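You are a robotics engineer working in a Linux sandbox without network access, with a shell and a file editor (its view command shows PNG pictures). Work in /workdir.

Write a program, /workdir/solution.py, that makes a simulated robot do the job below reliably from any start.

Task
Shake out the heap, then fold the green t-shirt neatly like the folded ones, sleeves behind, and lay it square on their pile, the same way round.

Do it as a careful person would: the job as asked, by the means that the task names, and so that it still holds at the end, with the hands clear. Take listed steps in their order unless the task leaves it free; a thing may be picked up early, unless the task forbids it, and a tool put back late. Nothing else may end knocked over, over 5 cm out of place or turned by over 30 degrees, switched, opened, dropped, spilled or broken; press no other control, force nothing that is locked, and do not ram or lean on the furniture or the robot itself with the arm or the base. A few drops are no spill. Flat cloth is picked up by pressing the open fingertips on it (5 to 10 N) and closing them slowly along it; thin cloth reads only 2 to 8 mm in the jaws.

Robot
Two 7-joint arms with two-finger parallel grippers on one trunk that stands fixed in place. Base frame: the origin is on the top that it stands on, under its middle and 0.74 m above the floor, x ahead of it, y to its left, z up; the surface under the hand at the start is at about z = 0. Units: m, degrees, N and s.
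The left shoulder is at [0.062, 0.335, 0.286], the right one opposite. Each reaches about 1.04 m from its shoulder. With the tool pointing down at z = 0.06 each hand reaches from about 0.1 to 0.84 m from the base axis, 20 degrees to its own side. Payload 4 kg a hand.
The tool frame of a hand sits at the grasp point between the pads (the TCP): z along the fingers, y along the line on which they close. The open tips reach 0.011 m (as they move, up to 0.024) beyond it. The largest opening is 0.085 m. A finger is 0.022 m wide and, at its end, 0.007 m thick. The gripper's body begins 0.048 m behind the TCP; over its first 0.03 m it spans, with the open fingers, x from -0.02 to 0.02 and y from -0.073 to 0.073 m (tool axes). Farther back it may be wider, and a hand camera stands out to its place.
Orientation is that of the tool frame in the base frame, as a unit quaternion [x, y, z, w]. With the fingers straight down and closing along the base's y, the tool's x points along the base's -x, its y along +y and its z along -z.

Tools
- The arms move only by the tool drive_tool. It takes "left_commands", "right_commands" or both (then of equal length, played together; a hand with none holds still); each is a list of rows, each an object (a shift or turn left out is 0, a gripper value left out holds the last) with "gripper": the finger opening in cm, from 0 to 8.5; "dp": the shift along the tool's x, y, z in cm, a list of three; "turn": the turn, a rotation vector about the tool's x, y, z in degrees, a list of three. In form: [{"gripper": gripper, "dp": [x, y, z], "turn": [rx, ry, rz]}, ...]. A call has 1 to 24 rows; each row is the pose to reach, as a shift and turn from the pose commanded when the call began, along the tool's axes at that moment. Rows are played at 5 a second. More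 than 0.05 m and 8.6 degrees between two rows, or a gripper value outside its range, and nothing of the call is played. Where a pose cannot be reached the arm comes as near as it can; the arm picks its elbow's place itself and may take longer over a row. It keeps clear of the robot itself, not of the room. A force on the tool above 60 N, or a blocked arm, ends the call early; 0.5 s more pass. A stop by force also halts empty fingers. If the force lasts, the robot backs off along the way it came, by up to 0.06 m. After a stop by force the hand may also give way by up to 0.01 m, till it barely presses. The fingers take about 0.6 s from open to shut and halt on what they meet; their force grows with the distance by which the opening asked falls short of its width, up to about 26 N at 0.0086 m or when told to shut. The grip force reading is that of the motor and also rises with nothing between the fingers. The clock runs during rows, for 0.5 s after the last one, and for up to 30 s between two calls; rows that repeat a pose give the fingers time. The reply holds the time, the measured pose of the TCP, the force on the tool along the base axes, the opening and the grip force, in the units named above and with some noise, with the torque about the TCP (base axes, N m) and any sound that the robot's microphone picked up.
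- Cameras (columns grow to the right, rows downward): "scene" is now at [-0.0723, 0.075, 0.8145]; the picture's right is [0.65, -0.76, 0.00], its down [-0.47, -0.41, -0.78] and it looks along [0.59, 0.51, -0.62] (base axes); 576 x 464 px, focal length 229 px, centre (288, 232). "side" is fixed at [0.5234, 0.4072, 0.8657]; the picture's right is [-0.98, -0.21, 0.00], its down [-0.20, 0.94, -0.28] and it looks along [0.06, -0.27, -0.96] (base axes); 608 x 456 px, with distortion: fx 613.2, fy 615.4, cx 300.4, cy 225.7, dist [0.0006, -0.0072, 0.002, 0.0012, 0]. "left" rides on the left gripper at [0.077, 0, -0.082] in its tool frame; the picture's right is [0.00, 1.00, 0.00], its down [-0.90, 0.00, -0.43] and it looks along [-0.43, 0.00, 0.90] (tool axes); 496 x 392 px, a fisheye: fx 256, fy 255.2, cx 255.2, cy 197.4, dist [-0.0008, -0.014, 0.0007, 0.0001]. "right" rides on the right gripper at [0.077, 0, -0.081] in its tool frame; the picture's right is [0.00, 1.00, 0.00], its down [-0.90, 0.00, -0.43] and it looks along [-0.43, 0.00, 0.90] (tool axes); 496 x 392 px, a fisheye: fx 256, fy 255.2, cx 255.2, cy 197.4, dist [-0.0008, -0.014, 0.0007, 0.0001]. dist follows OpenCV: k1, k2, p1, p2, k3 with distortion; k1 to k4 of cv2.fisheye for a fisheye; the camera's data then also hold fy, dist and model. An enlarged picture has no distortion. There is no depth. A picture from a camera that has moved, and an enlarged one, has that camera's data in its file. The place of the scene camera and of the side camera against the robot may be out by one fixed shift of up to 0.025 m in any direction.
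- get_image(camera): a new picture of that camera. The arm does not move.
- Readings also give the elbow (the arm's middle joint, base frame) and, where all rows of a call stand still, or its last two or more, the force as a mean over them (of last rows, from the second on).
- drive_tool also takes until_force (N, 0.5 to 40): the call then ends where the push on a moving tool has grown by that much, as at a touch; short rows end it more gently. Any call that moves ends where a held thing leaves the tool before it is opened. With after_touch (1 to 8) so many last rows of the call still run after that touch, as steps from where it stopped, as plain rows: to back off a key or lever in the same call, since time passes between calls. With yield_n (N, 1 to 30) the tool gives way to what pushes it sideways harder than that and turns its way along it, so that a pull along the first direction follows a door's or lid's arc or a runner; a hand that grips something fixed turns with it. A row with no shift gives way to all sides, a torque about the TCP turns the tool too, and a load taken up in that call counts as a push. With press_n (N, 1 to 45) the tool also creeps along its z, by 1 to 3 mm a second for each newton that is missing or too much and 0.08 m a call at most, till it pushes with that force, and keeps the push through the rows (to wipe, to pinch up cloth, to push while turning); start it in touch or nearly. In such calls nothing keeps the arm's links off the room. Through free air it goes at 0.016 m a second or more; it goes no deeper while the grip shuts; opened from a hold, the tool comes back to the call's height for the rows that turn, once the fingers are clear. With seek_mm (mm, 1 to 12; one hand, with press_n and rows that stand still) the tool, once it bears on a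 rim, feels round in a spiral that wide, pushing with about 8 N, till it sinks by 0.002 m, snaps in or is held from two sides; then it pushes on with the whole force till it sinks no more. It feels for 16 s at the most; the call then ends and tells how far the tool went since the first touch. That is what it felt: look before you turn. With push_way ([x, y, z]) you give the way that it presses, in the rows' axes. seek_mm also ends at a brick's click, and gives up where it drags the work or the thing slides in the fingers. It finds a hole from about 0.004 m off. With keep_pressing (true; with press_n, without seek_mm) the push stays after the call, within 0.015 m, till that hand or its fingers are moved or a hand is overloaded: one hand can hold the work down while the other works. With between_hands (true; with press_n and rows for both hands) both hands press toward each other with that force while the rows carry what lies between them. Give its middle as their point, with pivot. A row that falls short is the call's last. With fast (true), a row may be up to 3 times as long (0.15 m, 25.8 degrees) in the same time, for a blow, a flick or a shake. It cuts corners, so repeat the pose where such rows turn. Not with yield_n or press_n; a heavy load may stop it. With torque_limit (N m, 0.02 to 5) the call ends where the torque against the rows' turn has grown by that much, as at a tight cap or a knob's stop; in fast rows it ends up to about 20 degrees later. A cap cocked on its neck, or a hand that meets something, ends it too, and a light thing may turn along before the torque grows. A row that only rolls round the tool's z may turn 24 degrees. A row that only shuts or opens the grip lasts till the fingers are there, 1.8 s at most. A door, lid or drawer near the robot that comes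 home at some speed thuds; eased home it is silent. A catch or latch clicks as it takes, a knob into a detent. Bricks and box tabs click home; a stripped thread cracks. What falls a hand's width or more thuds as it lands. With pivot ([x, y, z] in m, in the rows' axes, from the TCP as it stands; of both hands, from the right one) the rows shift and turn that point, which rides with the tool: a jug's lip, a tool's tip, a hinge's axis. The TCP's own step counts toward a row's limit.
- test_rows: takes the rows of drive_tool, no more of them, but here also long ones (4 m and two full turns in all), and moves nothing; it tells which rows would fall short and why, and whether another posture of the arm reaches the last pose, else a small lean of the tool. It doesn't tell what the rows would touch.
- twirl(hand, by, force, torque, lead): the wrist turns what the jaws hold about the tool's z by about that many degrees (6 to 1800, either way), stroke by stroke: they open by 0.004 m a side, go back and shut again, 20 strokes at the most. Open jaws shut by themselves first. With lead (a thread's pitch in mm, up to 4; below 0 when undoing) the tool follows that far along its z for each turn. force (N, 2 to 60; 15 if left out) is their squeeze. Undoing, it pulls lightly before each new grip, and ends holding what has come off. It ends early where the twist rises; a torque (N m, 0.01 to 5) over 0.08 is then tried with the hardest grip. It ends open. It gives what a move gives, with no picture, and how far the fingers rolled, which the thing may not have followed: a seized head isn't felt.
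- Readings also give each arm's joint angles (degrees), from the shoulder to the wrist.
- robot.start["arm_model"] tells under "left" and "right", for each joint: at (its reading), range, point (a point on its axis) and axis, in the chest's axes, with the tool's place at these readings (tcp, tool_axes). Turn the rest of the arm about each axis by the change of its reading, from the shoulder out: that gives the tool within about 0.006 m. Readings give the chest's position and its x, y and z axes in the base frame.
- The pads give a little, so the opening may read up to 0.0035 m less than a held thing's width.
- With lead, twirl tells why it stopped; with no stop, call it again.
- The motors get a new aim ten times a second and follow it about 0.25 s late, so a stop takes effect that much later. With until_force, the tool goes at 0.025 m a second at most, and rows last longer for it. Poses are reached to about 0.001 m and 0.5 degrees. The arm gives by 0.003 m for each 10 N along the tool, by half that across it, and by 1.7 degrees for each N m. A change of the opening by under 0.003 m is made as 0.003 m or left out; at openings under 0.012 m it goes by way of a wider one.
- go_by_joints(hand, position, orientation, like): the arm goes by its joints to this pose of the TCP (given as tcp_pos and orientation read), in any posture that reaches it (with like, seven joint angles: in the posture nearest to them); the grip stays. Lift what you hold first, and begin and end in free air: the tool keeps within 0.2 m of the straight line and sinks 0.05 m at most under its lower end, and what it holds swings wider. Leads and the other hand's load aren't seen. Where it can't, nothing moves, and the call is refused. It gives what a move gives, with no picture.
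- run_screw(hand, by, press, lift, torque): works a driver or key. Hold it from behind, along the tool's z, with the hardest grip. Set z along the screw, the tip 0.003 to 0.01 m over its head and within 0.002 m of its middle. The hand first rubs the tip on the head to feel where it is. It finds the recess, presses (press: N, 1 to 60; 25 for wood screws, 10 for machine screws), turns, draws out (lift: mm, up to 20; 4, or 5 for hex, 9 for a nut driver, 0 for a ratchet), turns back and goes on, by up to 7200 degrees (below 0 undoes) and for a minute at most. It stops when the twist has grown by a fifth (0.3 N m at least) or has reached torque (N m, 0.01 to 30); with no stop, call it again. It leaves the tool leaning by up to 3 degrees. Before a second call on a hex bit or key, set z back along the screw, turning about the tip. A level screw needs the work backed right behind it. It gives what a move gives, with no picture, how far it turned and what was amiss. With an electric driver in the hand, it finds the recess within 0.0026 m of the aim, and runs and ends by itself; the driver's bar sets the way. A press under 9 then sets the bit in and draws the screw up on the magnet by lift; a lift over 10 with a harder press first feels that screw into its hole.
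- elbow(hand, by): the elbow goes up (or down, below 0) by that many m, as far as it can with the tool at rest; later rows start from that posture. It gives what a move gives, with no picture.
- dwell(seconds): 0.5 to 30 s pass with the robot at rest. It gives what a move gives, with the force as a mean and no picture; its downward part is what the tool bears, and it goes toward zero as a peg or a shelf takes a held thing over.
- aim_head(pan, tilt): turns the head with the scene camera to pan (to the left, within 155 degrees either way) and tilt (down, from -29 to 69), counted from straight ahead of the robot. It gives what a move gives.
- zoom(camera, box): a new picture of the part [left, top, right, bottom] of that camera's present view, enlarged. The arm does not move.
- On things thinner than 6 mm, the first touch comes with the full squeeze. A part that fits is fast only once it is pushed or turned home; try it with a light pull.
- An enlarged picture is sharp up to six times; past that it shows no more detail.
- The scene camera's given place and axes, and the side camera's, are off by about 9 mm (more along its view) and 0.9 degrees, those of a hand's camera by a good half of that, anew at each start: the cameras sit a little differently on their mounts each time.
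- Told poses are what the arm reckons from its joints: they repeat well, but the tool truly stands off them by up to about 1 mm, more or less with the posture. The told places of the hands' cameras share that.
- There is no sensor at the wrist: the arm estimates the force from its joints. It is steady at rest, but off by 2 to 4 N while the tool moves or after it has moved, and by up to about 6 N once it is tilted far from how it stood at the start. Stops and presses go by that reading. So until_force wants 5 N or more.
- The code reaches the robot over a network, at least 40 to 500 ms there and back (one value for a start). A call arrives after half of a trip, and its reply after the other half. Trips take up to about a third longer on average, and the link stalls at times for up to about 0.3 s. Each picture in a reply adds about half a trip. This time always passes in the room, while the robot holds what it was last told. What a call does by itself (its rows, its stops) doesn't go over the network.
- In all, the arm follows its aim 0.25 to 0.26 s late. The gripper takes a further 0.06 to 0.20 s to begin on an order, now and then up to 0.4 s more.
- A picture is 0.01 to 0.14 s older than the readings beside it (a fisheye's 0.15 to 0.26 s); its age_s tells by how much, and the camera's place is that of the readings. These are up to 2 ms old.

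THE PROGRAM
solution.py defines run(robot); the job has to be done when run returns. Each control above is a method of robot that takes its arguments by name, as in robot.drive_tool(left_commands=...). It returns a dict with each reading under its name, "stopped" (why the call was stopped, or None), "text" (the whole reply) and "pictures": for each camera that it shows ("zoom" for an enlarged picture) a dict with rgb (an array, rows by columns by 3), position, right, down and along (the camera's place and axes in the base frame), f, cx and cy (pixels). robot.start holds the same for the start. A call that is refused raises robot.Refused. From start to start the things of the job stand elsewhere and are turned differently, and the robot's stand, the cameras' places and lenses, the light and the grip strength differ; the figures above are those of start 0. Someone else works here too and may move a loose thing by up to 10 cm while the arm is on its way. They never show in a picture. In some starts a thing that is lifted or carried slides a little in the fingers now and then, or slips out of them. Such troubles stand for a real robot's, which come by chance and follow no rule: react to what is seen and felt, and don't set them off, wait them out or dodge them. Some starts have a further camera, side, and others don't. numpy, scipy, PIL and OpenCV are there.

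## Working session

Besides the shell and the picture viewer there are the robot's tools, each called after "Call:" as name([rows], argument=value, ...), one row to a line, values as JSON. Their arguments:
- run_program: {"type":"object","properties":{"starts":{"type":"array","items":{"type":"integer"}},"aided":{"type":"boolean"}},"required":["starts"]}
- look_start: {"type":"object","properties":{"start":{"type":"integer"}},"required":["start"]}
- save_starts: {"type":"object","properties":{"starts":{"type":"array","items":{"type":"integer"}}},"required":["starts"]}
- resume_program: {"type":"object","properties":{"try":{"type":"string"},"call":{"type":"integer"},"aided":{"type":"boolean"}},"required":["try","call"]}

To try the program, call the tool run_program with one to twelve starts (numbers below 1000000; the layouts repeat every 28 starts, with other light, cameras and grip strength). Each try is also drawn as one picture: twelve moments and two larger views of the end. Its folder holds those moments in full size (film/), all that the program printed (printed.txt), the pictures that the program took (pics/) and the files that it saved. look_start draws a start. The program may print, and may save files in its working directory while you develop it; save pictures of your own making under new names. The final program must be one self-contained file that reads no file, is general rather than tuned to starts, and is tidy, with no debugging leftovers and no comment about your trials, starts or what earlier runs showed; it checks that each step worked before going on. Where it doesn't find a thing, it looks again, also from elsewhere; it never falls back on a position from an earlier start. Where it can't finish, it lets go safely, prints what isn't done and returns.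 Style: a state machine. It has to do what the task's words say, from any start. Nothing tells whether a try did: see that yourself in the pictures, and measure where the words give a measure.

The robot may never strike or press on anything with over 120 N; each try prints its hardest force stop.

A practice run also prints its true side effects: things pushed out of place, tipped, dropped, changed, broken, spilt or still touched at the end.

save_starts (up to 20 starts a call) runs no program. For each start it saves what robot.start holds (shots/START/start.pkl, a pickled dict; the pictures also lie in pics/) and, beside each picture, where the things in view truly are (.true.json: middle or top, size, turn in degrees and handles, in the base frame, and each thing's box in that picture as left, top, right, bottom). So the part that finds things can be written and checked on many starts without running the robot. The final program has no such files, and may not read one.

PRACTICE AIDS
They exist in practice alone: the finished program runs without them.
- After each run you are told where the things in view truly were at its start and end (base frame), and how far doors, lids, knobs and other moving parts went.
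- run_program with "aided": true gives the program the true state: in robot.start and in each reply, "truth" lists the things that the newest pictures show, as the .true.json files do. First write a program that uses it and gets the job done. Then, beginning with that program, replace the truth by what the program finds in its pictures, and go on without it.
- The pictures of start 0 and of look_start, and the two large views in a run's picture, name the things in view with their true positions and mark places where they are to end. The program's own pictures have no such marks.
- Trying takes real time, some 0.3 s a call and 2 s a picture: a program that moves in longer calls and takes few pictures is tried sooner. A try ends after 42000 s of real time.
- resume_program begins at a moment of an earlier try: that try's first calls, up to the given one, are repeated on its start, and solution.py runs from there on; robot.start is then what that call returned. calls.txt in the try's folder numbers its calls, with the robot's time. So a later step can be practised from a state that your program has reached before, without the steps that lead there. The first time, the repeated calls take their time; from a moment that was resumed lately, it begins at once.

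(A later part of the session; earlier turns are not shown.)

```bash
cd /workdir; cat dev/vis.py; cat dev/cloth.py
```

```text
import itertools
import math
import numpy as np
import cv2
from scipy.spatial.transform import Rotation as Rot


def unit(deg):
    a = np.radians(deg)
    return np.stack([np.cos(a), np.sin(a)], -1)


def angle_of(v):
    return math.degrees(math.atan2(v[1], v[0]))


def wrap(deg):
    return (deg + 180.0) % 360.0 - 180.0


def turned(points, deg):
    c, s = unit(deg)
    return np.asarray(points, float) @ np.array([[c, s], [-s, c]])


class Grid:
    """A top-down raster of the base frame: columns run along x, rows along y."""

    def __init__(self, low, high, res):
        self.low, self.res = np.array(low, float), res
        self.cols, self.rows = np.ceil((np.array(high) - self.low) / res).astype(int)
        self.xy = self.world(np.stack(np.meshgrid(np.arange(self.cols), np.arange(self.rows)), -1))

    @classmethod
    def around(cls, centre, half, res):
        return cls(np.array(centre[:2]) - half, np.array(centre[:2]) + half, res)

    def world(self, cells):
        return self.low + np.asarray(cells) * self.res

    def cells(self, xy):
        return (np.asarray(xy) - self.low) / self.res

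    def read(self, image, xy):
        c = np.rint(self.cells(xy)).astype(int)
        return image[np.clip(c[..., 1], 0, self.rows - 1), np.clip(c[..., 0], 0, self.cols - 1)]

    def fill(self, *polygons):
        mask = np.zeros((self.rows, self.cols), np.uint8)
        for p in polygons:
            cv2.fillPoly(mask, [np.rint(self.cells(p) * 16).astype(np.int32)], 1, shift=4)
        return mask

    def depth(self, mask):
        """Distance to the mask's edge, above zero inside."""
        m = mask.astype(np.uint8)
        inner = cv2.distanceTransform(m, cv2.DIST_L2, 5)
        outer = cv2.distanceTransform(1 - m, cv2.DIST_L2, 5)
        return np.where(m > 0, inner - 0.5, 0.5 - outer) * self.res


class View:
    """A picture with its camera; fix is a shift and a turn of the camera in its own axes."""

    def __init__(self, pic, fix=None):
        self.pic, self.rgb = pic, np.asarray(pic['rgb'])
        self.axes = Rot.from_matrix(np.array([pic['right'], pic['down'], pic['along']], float).T).as_matrix()
        self.at = np.array(pic['position'], float)
        if fix is not None:
            self.at = self.at + self.axes @ fix[:3]
            self.axes = self.axes @ Rot.from_rotvec(fix[3:]).as_matrix()
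        self.focal = np.array([pic['f'], pic.get('fy', pic['f'])], float)
        self.centre = np.array([pic['cx'], pic['cy']], float) - 0.5
        self.fisheye = pic.get('model') == 'fisheye'

    def _bend(self, theta):
        k, t2 = self.pic['dist'], theta * theta
        return 1 + t2 * (k[0] + t2 * (k[1] + t2 * (k[2] + t2 * k[3])))

    def pixels(self, points):
        d = (np.asarray(points, float) - self.at) @ self.axes
        if self.fisheye:
            r = np.maximum(np.hypot(d[..., 0], d[..., 1]), 1e-9)
            theta = np.arctan2(r, d[..., 2])
            scale, seen = theta * self._bend(theta) / r, theta < 1.0
        else:
            scale, seen = 1 / np.maximum(d[..., 2], 1e-3), d[..., 2] > 0.02
        return np.where(seen[..., None], self.centre + self.focal * d[..., :2] * scale[..., None], -1e4)

    def rays(self, pixels):
        """Unit rays through the pixels, in the camera's own axes."""
        q = (np.asarray(pixels, float) - self.centre) / self.focal
        r = np.maximum(np.linalg.norm(q, axis=-1, keepdims=True), 1e-9)
        theta = np.arctan(r)
        if self.fisheye:
            theta = r
            for _ in range(5):
                theta = r / self._bend(theta)
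        return np.concatenate([q / r * np.sin(theta), np.cos(theta)], -1)

    def on_plane(self, pixels, z):
        d = self.rays(pixels) @ self.axes.T
        return self.at[:2] + d[..., :2] * (z - self.at[2]) / np.minimum(d[..., 2:], -1e-6)

    def top_down(self, grid, z=0.0):
        """The picture laid onto the plane at height z, and where it has anything to show."""
        uv = self.pixels(np.dstack([grid.xy, np.full(grid.xy.shape[:2], z)])).astype(np.float32)
        rows, cols = self.rgb.shape[:2]
        seen = (uv[..., 0] > 1) & (uv[..., 0] < cols - 2) & (uv[..., 1] > 1) & (uv[..., 1] < rows - 2)
        return cv2.remap(self.rgb, uv[..., 0], uv[..., 1], cv2.INTER_LINEAR), seen


def log_colour(rgb, blur=1.0):
    return np.log(cv2.GaussianBlur(rgb.astype(np.float32), (0, 0), blur) + 8.0)


def green_mask(rgb, blur=0.8):
    c = log_colour(rgb, blur)
    return (c[..., 1] - c[..., 0] > 0.07) & (c[..., 1] - c[..., 2] > 0.03) & (rgb[..., 1] > 22)


def yellowness(rgb):
    c = log_colour(rgb)
    return c[..., 1] - 0.5 * (c[..., 0] + c[..., 2])


def warm_mask(rgb):
    c = log_colour(rgb)
    return (c[..., 0] - c[..., 2] > 0.25) & (rgb[..., 0] > 40)


def blobs(mask):
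    count, labels, stats, _ = cv2.connectedComponentsWithStats(mask.astype(np.uint8))
    return [labels == i for i in sorted(range(1, count), key=lambda i: -stats[i, cv2.CC_STAT_AREA])[:4]]


def rectangle(centre, size, deg):
    return np.asarray(centre) + turned(np.array([[1, 1], [-1, 1], [-1, -1], [1, -1]]) * np.array(size) / 2, deg)


ROOM = Grid((-0.3, -1.0), (1.1, 1.0), 0.01)
TRAY_SIZE = (0.30, 0.25)


def find_tray(view):
    """The best dark frame round a lighter pile: (score, centre, direction of the long side)."""
    rgb, seen = view.top_down(ROOM, 0.015)
    tint = np.where(seen, yellowness(rgb), 0).astype(np.float32)
    kernel = Grid.around((0, 0), 0.225, ROOM.res)
    kernel = Grid(kernel.low + 0.005, -kernel.low, ROOM.res)
    best = (-1.0, None, 0.0)
    for deg in range(0, 180, 6):
        def mean(centre, size):
            k = kernel.fill(rectangle(turned(centre, deg), size, deg)).astype(np.float32)
            return cv2.filter2D(tint, -1, k / k.sum())
        a, b = np.array(TRAY_SIZE) / 2 - 0.012
        sides = [mean((a, 0), (0.01, 2 * b)), mean((-a, 0), (0.01, 2 * b)),
                 mean((0, b), (2 * a, 0.01)), mean((0, -b), (2 * a, 0.01))]
        score = mean((0, 0), (0.19, 0.15)) - 0.5 * np.max(sides, 0) - 0.5 * np.mean(sides, 0)
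        score[np.linalg.norm(ROOM.xy, axis=-1) > 1.0] = -1
        row, col = np.unravel_index(score.argmax(), score.shape)
        if score[row, col] > best[0]:
            best = (float(score[row, col]), ROOM.xy[row, col], float(deg))
    return best


def find_table(views, known, along):
    """The table as a rectangle that holds the robot's foot and the known points."""
    votes = np.zeros((ROOM.rows, ROOM.cols), np.float32)
    inner = ROOM.fill(cv2.convexHull(np.float32([(0, 0), *known]))[:, 0]) > 0
    for view in views:
        rgb, seen = view.top_down(ROOM)
        seen &= warm_mask(rgb)
        if (seen & inner).sum() > 100:
            tint = yellowness(rgb)
            votes += seen * np.clip((tint - np.percentile(tint[seen & inner], 60) + 0.06) / 0.03, -1, 1)
    votes = np.where(inner, 1, np.clip(votes, -1, 1) - 0.1).astype(np.float32)
    local = Grid((0, -0.9), (1.1, 0.9), 0.01)
    middle, best = local.rows // 2, None
    ahead = along + 90 * round(wrap(angle_of(np.mean(known, 0)) - along) / 90)
    for deg in np.arange(ahead - 15, ahead + 15.1, 1.0):
        sums = ROOM.read(votes, turned(local.xy, deg)).cumsum(1)
        left, right = sums[middle:].cumsum(0), sums[middle - 1::-1].cumsum(0)
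        total = left.max(0) + right.max(0)
        far = int(total.argmax())
        if best is None or total[far] > best[0]:
            best = (total[far], deg, far * 0.01, left[:, far].argmax() * 0.01, -0.01 - right[:, far].argmax() * 0.01)
    _, deg, far, left, right = best
    cut = 0.07
    return turned([(-0.3, left), (far - cut, left), (far, left - cut), (far, right + cut), (far - cut, right), (-0.3, right)], deg)


def find_green(views):
    """Where the largest green patch within reach lies, roughly."""
    found = []
    for view in views:
        rgb, seen = view.top_down(ROOM, 0.03)
        near = (np.linalg.norm(ROOM.xy, axis=-1) < 1.0) & (ROOM.xy[..., 0] > -0.1)
        for blob in blobs(green_mask(rgb, 0.5) & seen & near)[:1]:
            if blob.sum() * ROOM.res ** 2 > 0.004:
                found.append(ROOM.xy[blob].mean(0))
    return np.median(found, 0) if found else None
from vis import *
from scipy.ndimage import gaussian_filter1d, map_coordinates
from scipy.optimize import least_squares
from scipy.spatial import cKDTree

BODY_WIDTH, BODY_LENGTH = 0.322, 0.438
PILE_SIZE, PILE_TOP = (0.186, 0.226), 0.048


class Frame:
    """Axes on the table: y runs in the direction `up`, x to the right of it."""

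    def __init__(self, origin, up):
        self.origin, self.up = np.asarray(origin, float)[:2], float(up)

    def world(self, local):
        return self.origin + turned(local, self.up - 90)

    def local(self, world):
        return turned(np.asarray(world)[..., :2] - self.origin, 90 - self.up)

    def moved(self, x=0.0, y=0.0, turn=0.0):
        return Frame(self.world((x, y)), self.up + turn)


def trace(corners, step=0.01):
    """Evenly spaced points along a broken line."""
    corners = np.asarray(corners, float)
    run = np.append(0, np.linalg.norm(np.diff(corners, axis=0), axis=1).cumsum())
    at = np.linspace(0, run[-1], int(run[-1] / step) + 1)
    return np.column_stack([np.interp(at, run, corners[:, k]) for k in (0, 1)])


def mirrored(half):
    half = np.asarray(half, float)
    return np.vstack([half[::-1] * [-1, 1], half])


HEM_LINE = trace(mirrored([(0, 0), (BODY_WIDTH / 2, 0.004), (BODY_WIDTH / 2 - 0.004, 0.2)]))
NECK_LINE = trace(mirrored([(0, -0.011), (0.03, -0.008), (0.052, 0), (0.064, -0.014), (0.09, -0.025)]), 0.004)
PILE_LINE = trace(mirrored([(0, -0.113), (0.084, -0.108), (0.091, 0.02), (0.09, 0.089), (0.064, 0.098),
                            (0.051, 0.111), (0.03, 0.102), (0, 0.099)]), 0.005)


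def rim_of(mask):
    contours, _ = cv2.findContours(mask.astype(np.uint8), cv2.RETR_EXTERNAL, cv2.CHAIN_APPROX_NONE)
    return max(contours, key=cv2.contourArea)[:, 0].astype(float) if contours else np.zeros((0, 2))


class Outline:
    """The silhouette of one thing, seen from above."""

    def __init__(self, view, grid, mask, seen):
        self.view, self.grid = view, grid
        self.points = grid.world(rim_of(mask))
        mask = grid.fill(self.points) if len(self.points) else np.zeros_like(mask)
        self.field = cv2.GaussianBlur(grid.depth(mask).astype(np.float32), (0, 0), 1.0)
        self.area = mask.sum() * grid.res ** 2
        self.centre = grid.xy[mask > 0].mean(0) if self.area else grid.xy.mean((0, 1))
        inside = cv2.erode(seen.astype(np.uint8), np.ones((5, 5)), borderValue=0)
        self.whole = self.area > 0.004 and (grid.read(inside, self.points) == 0).sum() < 8

    @classmethod
    def of_shirt(cls, view, centre, z):
        grid = Grid.around(centre, 0.44, 0.002)
        rgb, seen = view.top_down(grid, z)
        mask = cv2.morphologyEx((green_mask(rgb, 0.6) & seen).astype(np.uint8), cv2.MORPH_OPEN, np.ones((2, 2)))
        return cls(view, grid, mask, seen)

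    def depth(self, xy):
        cells = self.grid.cells(xy)
        return map_coordinates(self.field, [cells[..., 1], cells[..., 0]], order=1, mode='nearest')

    def match(self, frame, line, slack=0.006):
        """The share of a line that runs along the outline."""
        return float(np.mean(np.exp(-0.5 * (self.depth(frame.world(line)) / slack) ** 2)))

    def settle(self, frame, line, slack=0.005):
        """Move the frame till the line lies on the outline."""
        def off(p):
            return self.depth(frame.moved(p[0], p[1], p[2] * 300).world(line))
        p = least_squares(off, np.zeros(3), loss='cauchy', f_scale=slack, diff_step=None, x_scale=0.01, max_nfev=30).x
        return frame.moved(p[0], p[1], p[2] * 300)

    def seek(self, line, anchor, facing, slack):
        """The frame in which the line fits best; its point `anchor` faces the outside in the direction `facing`."""
        smooth = gaussian_filter1d(self.points, 12, axis=0, mode='wrap')
        along = np.roll(smooth, -1, 0) - np.roll(smooth, 1, 0)
        frames = [Frame(p, angle_of(t) + 180 - facing).moved(*-np.array(anchor)) for p, t in zip(self.points[::4], along[::4])]
        frames.sort(key=lambda f: -self.match(f, line, 2 * slack))
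        return max((self.settle(f, line, slack) for f in frames[:16]), key=lambda f: self.match(f, line, slack))

    def edge(self, frame, axis, sign, low, high):
        """Where the outline ends along one axis of the frame, between two values of the other."""
        local = frame.local(self.points)
        steps = np.linspace(low, high, max(3, int((high - low) / 0.005)))
        near = np.abs(local[:, 1 - axis] - steps[:, None]) < 0.003
        return sign * float(np.median(np.where(near, sign * local[:, axis], -1).max(1)))

    def tips(self):
        """Pairs of far-apart corners that stick out, the best first: (point, outward direction) twice."""
        points = self.points[::2]
        ring = 0.035 * unit(np.arange(0, 360, 10))
        inside = self.depth(points[:, None] + ring) > 0
        sharp = 1 - inside.mean(1)
        outward = np.degrees(np.arctan2(*(-(inside[..., None] * ring).sum(1)).T[::-1]))
        picks = []
        for k in np.argsort(-sharp - 0.3 * np.linalg.norm(points - self.centre, axis=1)):
            if sharp[k] > 0.56 and all(np.linalg.norm(points[k] - points[j]) > 0.04 for j in picks):
                picks.append(k)
        pairs = [(a, b) for a in picks for b in picks if a < b]
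        pairs.sort(key=lambda p: -np.linalg.norm(points[p[0]] - points[p[1]]) - 0.3 * (sharp[p[0]] + sharp[p[1]]))
        return [[(points[k], outward[k]) for k in pair] for pair in pairs]


def collar_mark(view, neck, z):
    """How plainly the deep arc of a front neckline shows below the neck; a plain back gives about 2."""
    res = 0.001
    local = Grid((-0.09, -0.1), (0.09, 0.0), res)
    uv = view.pixels(np.dstack([neck.world(local.xy), np.full(local.xy.shape[:2], z)])).astype(np.float32)
    grey = np.log(cv2.remap(view.rgb.astype(np.float32).sum(2), uv[..., 0], uv[..., 1], cv2.INTER_LINEAR) + 20)
    dark = cv2.GaussianBlur(grey, (0, 0), 4.0) - cv2.GaussianBlur(grey, (0, 0), 1.0)
    dark = np.clip(dark / (1.48 * np.median(np.abs(dark[:60])) + 1e-4), -3, 3)
    arc = unit(np.linspace(205, 335, 60))
    best = 0.0
    for shift in np.arange(-0.012, 0.0121, 0.002):
        for wide in np.arange(0.036, 0.0581, 0.002):
            deep = np.arange(0.036, 0.0661, 0.001)[:, None, None]
            inner = arc * np.dstack([np.full_like(deep, wide), deep]) + [shift, 0]
            score = local.read(dark, inner).mean(1) + local.read(dark, inner + 0.0135 * arc).mean(1)
            best = max(best, score.max())
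    return float(best)


class Shirt:
    """What an outline tells of the shirt: its hem and, if it lies open, its neck."""

    def __init__(self, outline):
        self.outline = outline
        self.hem = outline.seek(HEM_LINE, (0, 0), -90, 0.008)
        self.hem_fit = outline.match(self.hem, HEM_LINE, 0.01)
        top = outline.edge(self.hem, 1, 1, -0.06, 0.06)
        necks = [outline.settle(self.hem.moved(x, top + 0.008), NECK_LINE, 0.003) for x in (-0.04, -0.02, 0, 0.02, 0.04)]
        self.neck = max(necks, key=lambda f: outline.match(f, NECK_LINE, 0.003))
        self.neck_fit = outline.match(self.neck, NECK_LINE, 0.005)
        self.axis = Frame(self.hem.origin, angle_of(self.neck.origin - self.hem.origin))
        self.length = self.axis.local(self.neck.origin)[1]

    def sleeve(self, side):
        """The outermost upper point of a sleeve, in the shirt's axes."""
        local = self.axis.local(self.outline.points)
        local = local[(local[:, 1] > self.length - 0.2) & (local[:, 1] < self.length - 0.04)]
        return local[(side * local[:, 0] + 0.25 * local[:, 1]).argmax()]


def find_pile(view, centre):
    """The top shirt of the pile: its frame, y toward the collar, and how well its outline fits."""
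    grid = Grid.around(centre, 0.3, 0.002)
    rgb, seen = view.top_down(grid, PILE_TOP - 0.008)
    tint = np.where(green_mask(rgb), 0, yellowness(rgb))
    middle = np.median(tint[np.linalg.norm(grid.xy - centre, axis=-1) < 0.05])
    best = (0.0, None)
    for share in (0.8, 0.65, 0.5, 0.35):
        mask = cv2.morphologyEx(((tint > share * middle) & seen).astype(np.uint8), cv2.MORPH_OPEN, np.ones((3, 3)))
        for blob in blobs(mask):
            outline = Outline(view, grid, blob, seen)
            if 0.028 < outline.area < 0.048:
                frame = outline.seek(PILE_LINE, (0, -0.113), -90, 0.003)
                best = max(best, (outline.match(frame, PILE_LINE, 0.004), frame), key=lambda b: b[0])
    return best


def camera_fix(pics, z):
    """The shift and turn of a hand's camera under which its pictures of the flat shirt agree."""
    rims = [gaussian_filter1d(rim_of(green_mask(np.asarray(p['rgb']))), 2, axis=0, mode='wrap') for p in pics]
    usual = np.array([0.004] * 3 + [0.006] * 3)

    def misfit(fix):
        curves = [View(p, fix * usual).on_plane(rim, z) for p, rim in zip(pics, rims)]
        gaps = []
        for curve, other in zip(curves, curves[1:] + curves[:1]):
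            near = cKDTree(other).query(curve[::8])[1]
            along = np.roll(other, -2, 0)[near] - np.roll(other, 2, 0)[near]
            gap = curve[::8] - other[near]
            gaps.append((gap[:, 0] * along[:, 1] - gap[:, 1] * along[:, 0]) / (np.linalg.norm(along, axis=1) + 1e-9))
        return np.concatenate([*gaps, 0.0015 * fix, 0.0015 * fix, 0.0015 * fix])

    fix = np.zeros(6)
    for slack in (0.006, 0.0015):
        fix = least_squares(misfit, fix, loss='cauchy', f_scale=slack, max_nfev=25).x
    return fix * usual
```

```bash
cd /workdir; cat dev/fake.py dev/dry.py dev/t3.py dev/data.py dev/sol_exp3.py dev/m.py; ls view | head -100; ls runs/006_start6 runs/006_start6/pics | head -80
```

```text
"""A kinematic stand-in for the robot, to catch program errors and reach problems before a slow try."""
import sys; sys.path.insert(0, '/workdir/dev')
import pickle, json, glob, copy, numpy as np
from scipy.spatial.transform import Rotation as Rot
class Fake:
    class Refused(Exception): pass
    def __init__(s, i):
        s.start = pickle.load(open(f'/workdir/shots/{i}/start.pkl', 'rb')); th = {}
        for f in glob.glob(f'/workdir/shots/{i}/pics/*.true.json'):
            for t in json.load(open(f))['things']: th[t['name']] = t
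        s.start['truth'] = list(th.values()); s.st = {k: v for k, v in s.start.items() if k not in ('pictures', 'arm_model')}; s.st['text'] = ''
    def go_by_joints(s, hand, position, orientation, like):
        s.st[hand + '_tcp_pos'] = position; s.st[hand + '_orientation'] = orientation; return dict(s.st)
    def aim_head(s, **k): return dict(s.st)
    def dwell(s, **k): return dict(s.st)
    def get_image(s, camera): return {'text': '', 'pictures': s.start['pictures'], 'truth': s.st['truth']}
    def zoom(s, camera, box):
        assert box[2] > box[0] + 5 and box[3] > box[1] + 5, box
        return {'text': '', 'pictures': {'zoom': s.start['pictures']['scene']}, 'truth': s.st['truth']}
    def drive_tool(s, left_commands=None, right_commands=None, fast=False, **k):
        json.dumps([left_commands, right_commands, k])
        for h, rows in (('left', left_commands), ('right', right_commands)):
            if not rows: continue
            assert len(rows) <= 24
            P, R = np.array(s.st[h + '_tcp_pos']), Rot.from_quat(s.st[h + '_orientation']); p0, r0 = P, R
            for row in rows:
                p, r = P + R.apply(np.array(row['dp']) / 100), R * Rot.from_rotvec(row['turn'], degrees=True)
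                m = 3 if fast else 1
                if np.linalg.norm(p - p0) > 0.05 * m or np.degrees((r0.inv() * r).magnitude()) > 8.6 * m: raise s.Refused('row too long')
                w = p - 0.309 * r.apply([0, 0, 1]) - [0.06, 0.33 if h == 'left' else -0.33, 0.286]
                if not 0.245 < np.linalg.norm(w) < 0.733 or np.hypot(*w[:2]) < 0.12: print('!!! REACH', h, p.round(3), np.linalg.norm(w), np.hypot(*w[:2]))
                p0, r0 = p, r
                if 'gripper' in row: assert 0 <= row['gripper'] <= 8.5; s.st[h + '_grip_width'] = max(row['gripper'] / 100, 0.004)
            s.st[h + '_tcp_pos'] = p.round(4).tolist(); s.st[h + '_orientation'] = r.as_quat().tolist()
        s.st['clock'] = round(s.st['clock'] + 0.2 * len(left_commands or right_commands) + 0.7, 1)
        return dict(s.st)

import cv2, os
from cloth import *
class Fake2(Fake):
    def __init__(s, i):
        super().__init__(i); s.i = i; L = pickle.load(open('/workdir/dev/layouts.pkl', 'rb'))[i]
        th = {t['name']: t for t in s.st['truth']}; c, up = L['tray'][1], L['tray'][2]
        if 'folded yellow t-shirt' in th: up = th['folded yellow t-shirt']['yaw'] + 90; c = th['folded yellow t-shirt']['centre'][:2]
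        elif abs(wrap(up + 90)) > 90: up += 180
        s.pile = Frame(c, up); s.table = L['table']
        for n in ('folded yellow t-shirt', 'laundry tray'): th[n] = {'name': n, 'centre': [*c, 0.03], 'yaw': up - 90}
        g = th.setdefault('green t-shirt', {'name': 'green t-shirt', 'centre': [*L['green'], 0], 'own_corners': [[*L['green'], 0]] * 2 + [[*(L['green'] + d), 0] for d in ([0.1, 0], [-0.1, 0])]})
        s.g = g; s.st['truth'] = s.start['truth'] = list(th.values())
        A, B = np.array(g['own_corners'])[2:, :2]; d = np.linalg.norm(A - B)
        s.cloth = Frame(A, angle_of(B - A)).world(mirrored([(0, -0.02), (0.08, d / 2), (0, d + 0.02)]))
        s.mount = {}
        for h in ('left', 'right'):
            v = View(s.start['pictures'][h]); T = Rot.from_quat(s.start[h + '_orientation']).as_matrix()
            s.mount[h] = (T.T @ (v.at - s.start[h + '_tcp_pos']), T.T @ v.axes, v.pic)
        s.err = np.array([0.003, -0.004, 0.004, 0.005, -0.006, 0.004]); s.trace = []
    def expect(s, poly, hem):
        s.cloth = poly; s.g['centre'] = [*poly.mean(0), 0]
        if hem is not None:
            a, b = hem[1] - hem[0], poly.mean(0) - hem[0]; face_up = len(poly) < 14 and s.i % 2
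            if (a[0] * b[1] - a[1] * b[0] > 0) != bool(face_up): hem = hem[::-1]
            s.g['own_corners'] = [[*p, 0] for p in (*hem, *hem)]
        s.trace.append(poly)
    def test_rows(s, **k): return {'text': ''}
    def zoom(s, camera, box):
        o, ax, pic = s.mount[camera]; T = Rot.from_quat(s.st[camera + '_orientation']).as_matrix(); r, d, a = (T @ ax).T
        v = View({**pic, 'position': s.st[camera + '_tcp_pos'] + T @ o, 'right': r, 'down': d, 'along': a})
        l, t, rr, b = box; rays = v.rays(np.array([[(l + rr) / 2, (t + b) / 2], [l, (t + b) / 2], [rr, (t + b) / 2]])) @ v.axes.T
        a = rays[0]; r = np.cross(d, a); r /= np.linalg.norm(r); d = np.cross(a, r)
        z = {'position': v.at, 'right': r, 'down': d, 'along': a, 'f': 248 / np.tan(np.arccos(rays[1] @ rays[2]) / 2), 'cx': 248, 'cy': 248, 'rgb': np.zeros((496, 496, 3), np.uint8) + np.uint8([140, 95, 60])}
        true = View(z, s.err)
        on = np.linalg.norm(s.cloth.mean(0) - s.pile.origin) < 0.08
        for poly, h, col in ((s.table[1:-1], 0, (220, 170, 90)), (rectangle(s.pile.origin, TRAY_SIZE, s.pile.up), 0.014, (90, 55, 40)), (s.pile.world(np.vstack([PILE_LINE])), 0.04, (215, 170, 55)), (s.cloth, 0.004 + 0.056 * on, (80, 135, 90))):
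            uv = true.pixels(np.column_stack([poly, np.full(len(poly), h)]))
            if np.abs(uv).max() < 5000: cv2.fillPoly(z['rgb'], [np.rint(uv * 16).astype(np.int32)], col, cv2.LINE_AA, 4)
        return {'text': '', 'pictures': {'zoom': z}, 'truth': s.st['truth']}
def draw(f, path=None):
    im = np.full((260, 260, 3), 255, np.uint8)
    px = lambda p: np.rint(np.stack([130 - (np.atleast_2d(p)[:, 1] - 0.1) * 180, 220 - np.atleast_2d(p)[:, 0] * 180], -1)).astype(np.int32)
    cv2.fillPoly(im, [px(f.table)], (150, 210, 240)); cv2.fillPoly(im, [px(rectangle(f.pile.origin, TRAY_SIZE, f.pile.up))], (40, 60, 110))
    for q in ((0, 0), (0.06, 0.33), (0.06, -0.33)): cv2.circle(im, tuple(px(q)[0]), 9, (0, 0, 0), -1)
    for k, p in enumerate(f.trace): cv2.polylines(im, [px(p)], True, [(255, 0, 0), (0, 150, 0), (0, 0, 255), (200, 0, 200)][k % 4])
    cv2.putText(im, str(f.i), (5, 25), 0, 0.7, (0, 0, 0), 2); return im
import sys; sys.path.insert(0,'/workdir/dev')
import os, time, importlib, traceback
from fake import *
mod=importlib.import_module(sys.argv[1]); ims=[]
for i in map(int,sys.argv[2:]):
    os.makedirs(f'/tmp/dry/{i}',exist_ok=True); os.chdir(f'/tmp/dry/{i}'); os.system('rm -f debug.txt log.jsonl')
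    f=Fake2(i); t=time.time(); print('== start',i)
    try: mod.run(f)
    except Exception: traceback.print_exc()
    print('cpu %.1f'%(time.time()-t)); os.system("grep -E 'PLAN|PULL|CARRY|assign|FIX|parity' debug.txt | cut -c1-120"); ims.append(draw(f))
while len(ims)%7: ims.append(ims[0]*0)
cv2.imwrite('/workdir/view/dry.png',np.vstack([np.hstack(ims[k:k+7]) for k in range(0,len(ims),7)]))
import sys; sys.path.insert(0,'/workdir/dev')
from fake import *
from job import *
from exp4 import FLAT
ims=[]
for i in range(28):
    f=Fake2(i); b=Bench(f.table,f.pile); out=''
    for want in (-1,1):
        def score(at,sign):
            if sign!=want: return np.full(len(SPOTS),-9.0)
            reach,free=b.lay_room(at,sign,0.298,0.41,LYING_OPEN)
            return np.minimum(np.minimum(reach,b.fold_room(at))*2,free+0.01)
        v,e,s=b.best_spot(score); f.trace.append(e.world(FLAT))
        at=lambda x,y:e.world((x,y)); r,fr=b.lay_room(at,want,0.298,0.41,LYING_OPEN)
        out+=' | sign %d up %4d lay %.3f fold %.3f free %.3f'%(want,e.up,r,b.fold_room(at),fr)
    print(i,out); ims.append(draw(f))
cv2.imwrite('/workdir/view/dry.png',np.vstack([np.hstack(ims[k:k+7]) for k in range(0,len(ims),7)]))
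import sys; sys.path.insert(0,'/workdir/dev')
import json, glob, os, re, numpy as np, cv2
from vis import *
from geo import loadpic
def zooms(run):
    """[(file, tag, truth dict)]"""
    L=[json.loads(l) for l in open(run+'/log.jsonl')]; Z=[d for d in L if d['name']=='zoom']
    fs=sorted(glob.glob(run+'/pics/*zoom.png')); out=[]
    tags=[m for m in re.findall(r'^TRUTH (.*?) \{',open(run+'/printed.txt').read(),re.M) if 'hanging' not in m]
    for f,d,tag in zip(fs,Z,tags):
        t=d['rep'].get('truth'); t=t.get('things') if isinstance(t,dict) else t
        out.append((f,tag,{x['name']:x for x in t or []},d['kw']['camera']))
    return out
def rect(view, c, deg, half, res, z):
    n=int(2*half/res); u=(np.arange(n)-n/2)*res
    X,Y=np.meshgrid(u,-u)
    xy=np.asarray(c)[:2]+turned(np.dstack([X,Y]),deg-90)
    uv=view.pixels(np.dstack([xy,np.full(X.shape,z)])).astype(np.float32)
    return cv2.remap(view.rgb,uv[...,0],uv[...,1],cv2.INTER_CUBIC)
def marks(im,half,res,step=0.05):
    im=im.copy(); n=im.shape[0]
    for a in np.arange(-0.3,0.31,step):
        for b in np.arange(-0.3,0.31,step):
            cv2.circle(im,(int(round(n/2+a/res)),int(round(n/2+b/res))),1 if abs(a)>1e-6 and abs(b)>1e-6 else 2,(255,0,0),-1)
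    return im
def sheet(ims,cols,out):
    ims=list(ims)
    while len(ims)%cols: ims.append(ims[0]*0)
    cv2.imwrite(out,np.vstack([np.hstack(ims[k:k+cols]) for k in range(0,len(ims),cols)])[:,:,::-1])
import sys; sys.path.insert(0, '/workdir/dev')
import numpy as np
np.set_printoptions(precision=3, suppress=True, legacy='1.25')
from exp3 import run
import sys, cv2, numpy as np, glob
# usage: m.py out cols width files...
out,cols,W=sys.argv[1],int(sys.argv[2]),int(sys.argv[3]); fs=sys.argv[4:]
ims=[]
for f in fs:
    im=cv2.imread(f); s=W/im.shape[1]; im=cv2.resize(im,None,fx=s,fy=s,interpolation=cv2.INTER_AREA if s<1 else cv2.INTER_CUBIC)[:, :W]
    cv2.putText(im,f.replace('runs/','').replace('/pics/',' ').replace('.png','').replace('.jpg',''),(4,14),0,0.45,(0,0,255),1); ims.append(im)
H=max(i.shape[0] for i in ims)
ims=[cv2.copyMakeBorder(i,0,H-i.shape[0],0,W-i.shape[1],cv2.BORDER_CONSTANT) for i in ims]
while len(ims)%cols: ims.append(ims[0]*0)
cv2.imwrite(out,np.vstack([np.hstack(ims[r:r+cols]) for r in range(0,len(ims),cols)]))
a.jpg
a.png
b.jpg
c.jpg
c6.png
c7.png
c8.png
c9.png
dry.png
m_left0.jpg
m_left1.jpg
m_right0.jpg
m_right1.jpg
m_scene0.jpg
m_scene1.jpg
o.jpg
runs/006_start6:
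calls.txt
film
film.png
log.jsonl
pics
printed.txt
solution.py

runs/006_start6/pics:
000_left.json
000_left.png
000_right.json
000_right.png
000_scene.json
000_scene.png
000_side.json
000_side.png
005_left.json
005_left.png
006_right.json
006_right.png
008_scene.json
008_scene.png
010_left.json
010_left.png
011_right.json
011_right.png
014_left.json
014_left.png
015_right.json
015_right.png
017_left.json
017_left.png
018_zoom.json
018_zoom.png
020_right.json
020_right.png
021_zoom.json
021_zoom.png
031_scene.json
031_scene.png
036_zoom.json
036_zoom.png
043_scene.json
043_scene.png
048_zoom.json
048_zoom.png
055_scene.json
055_scene.png
060_zoom.json
060_zoom.png
```

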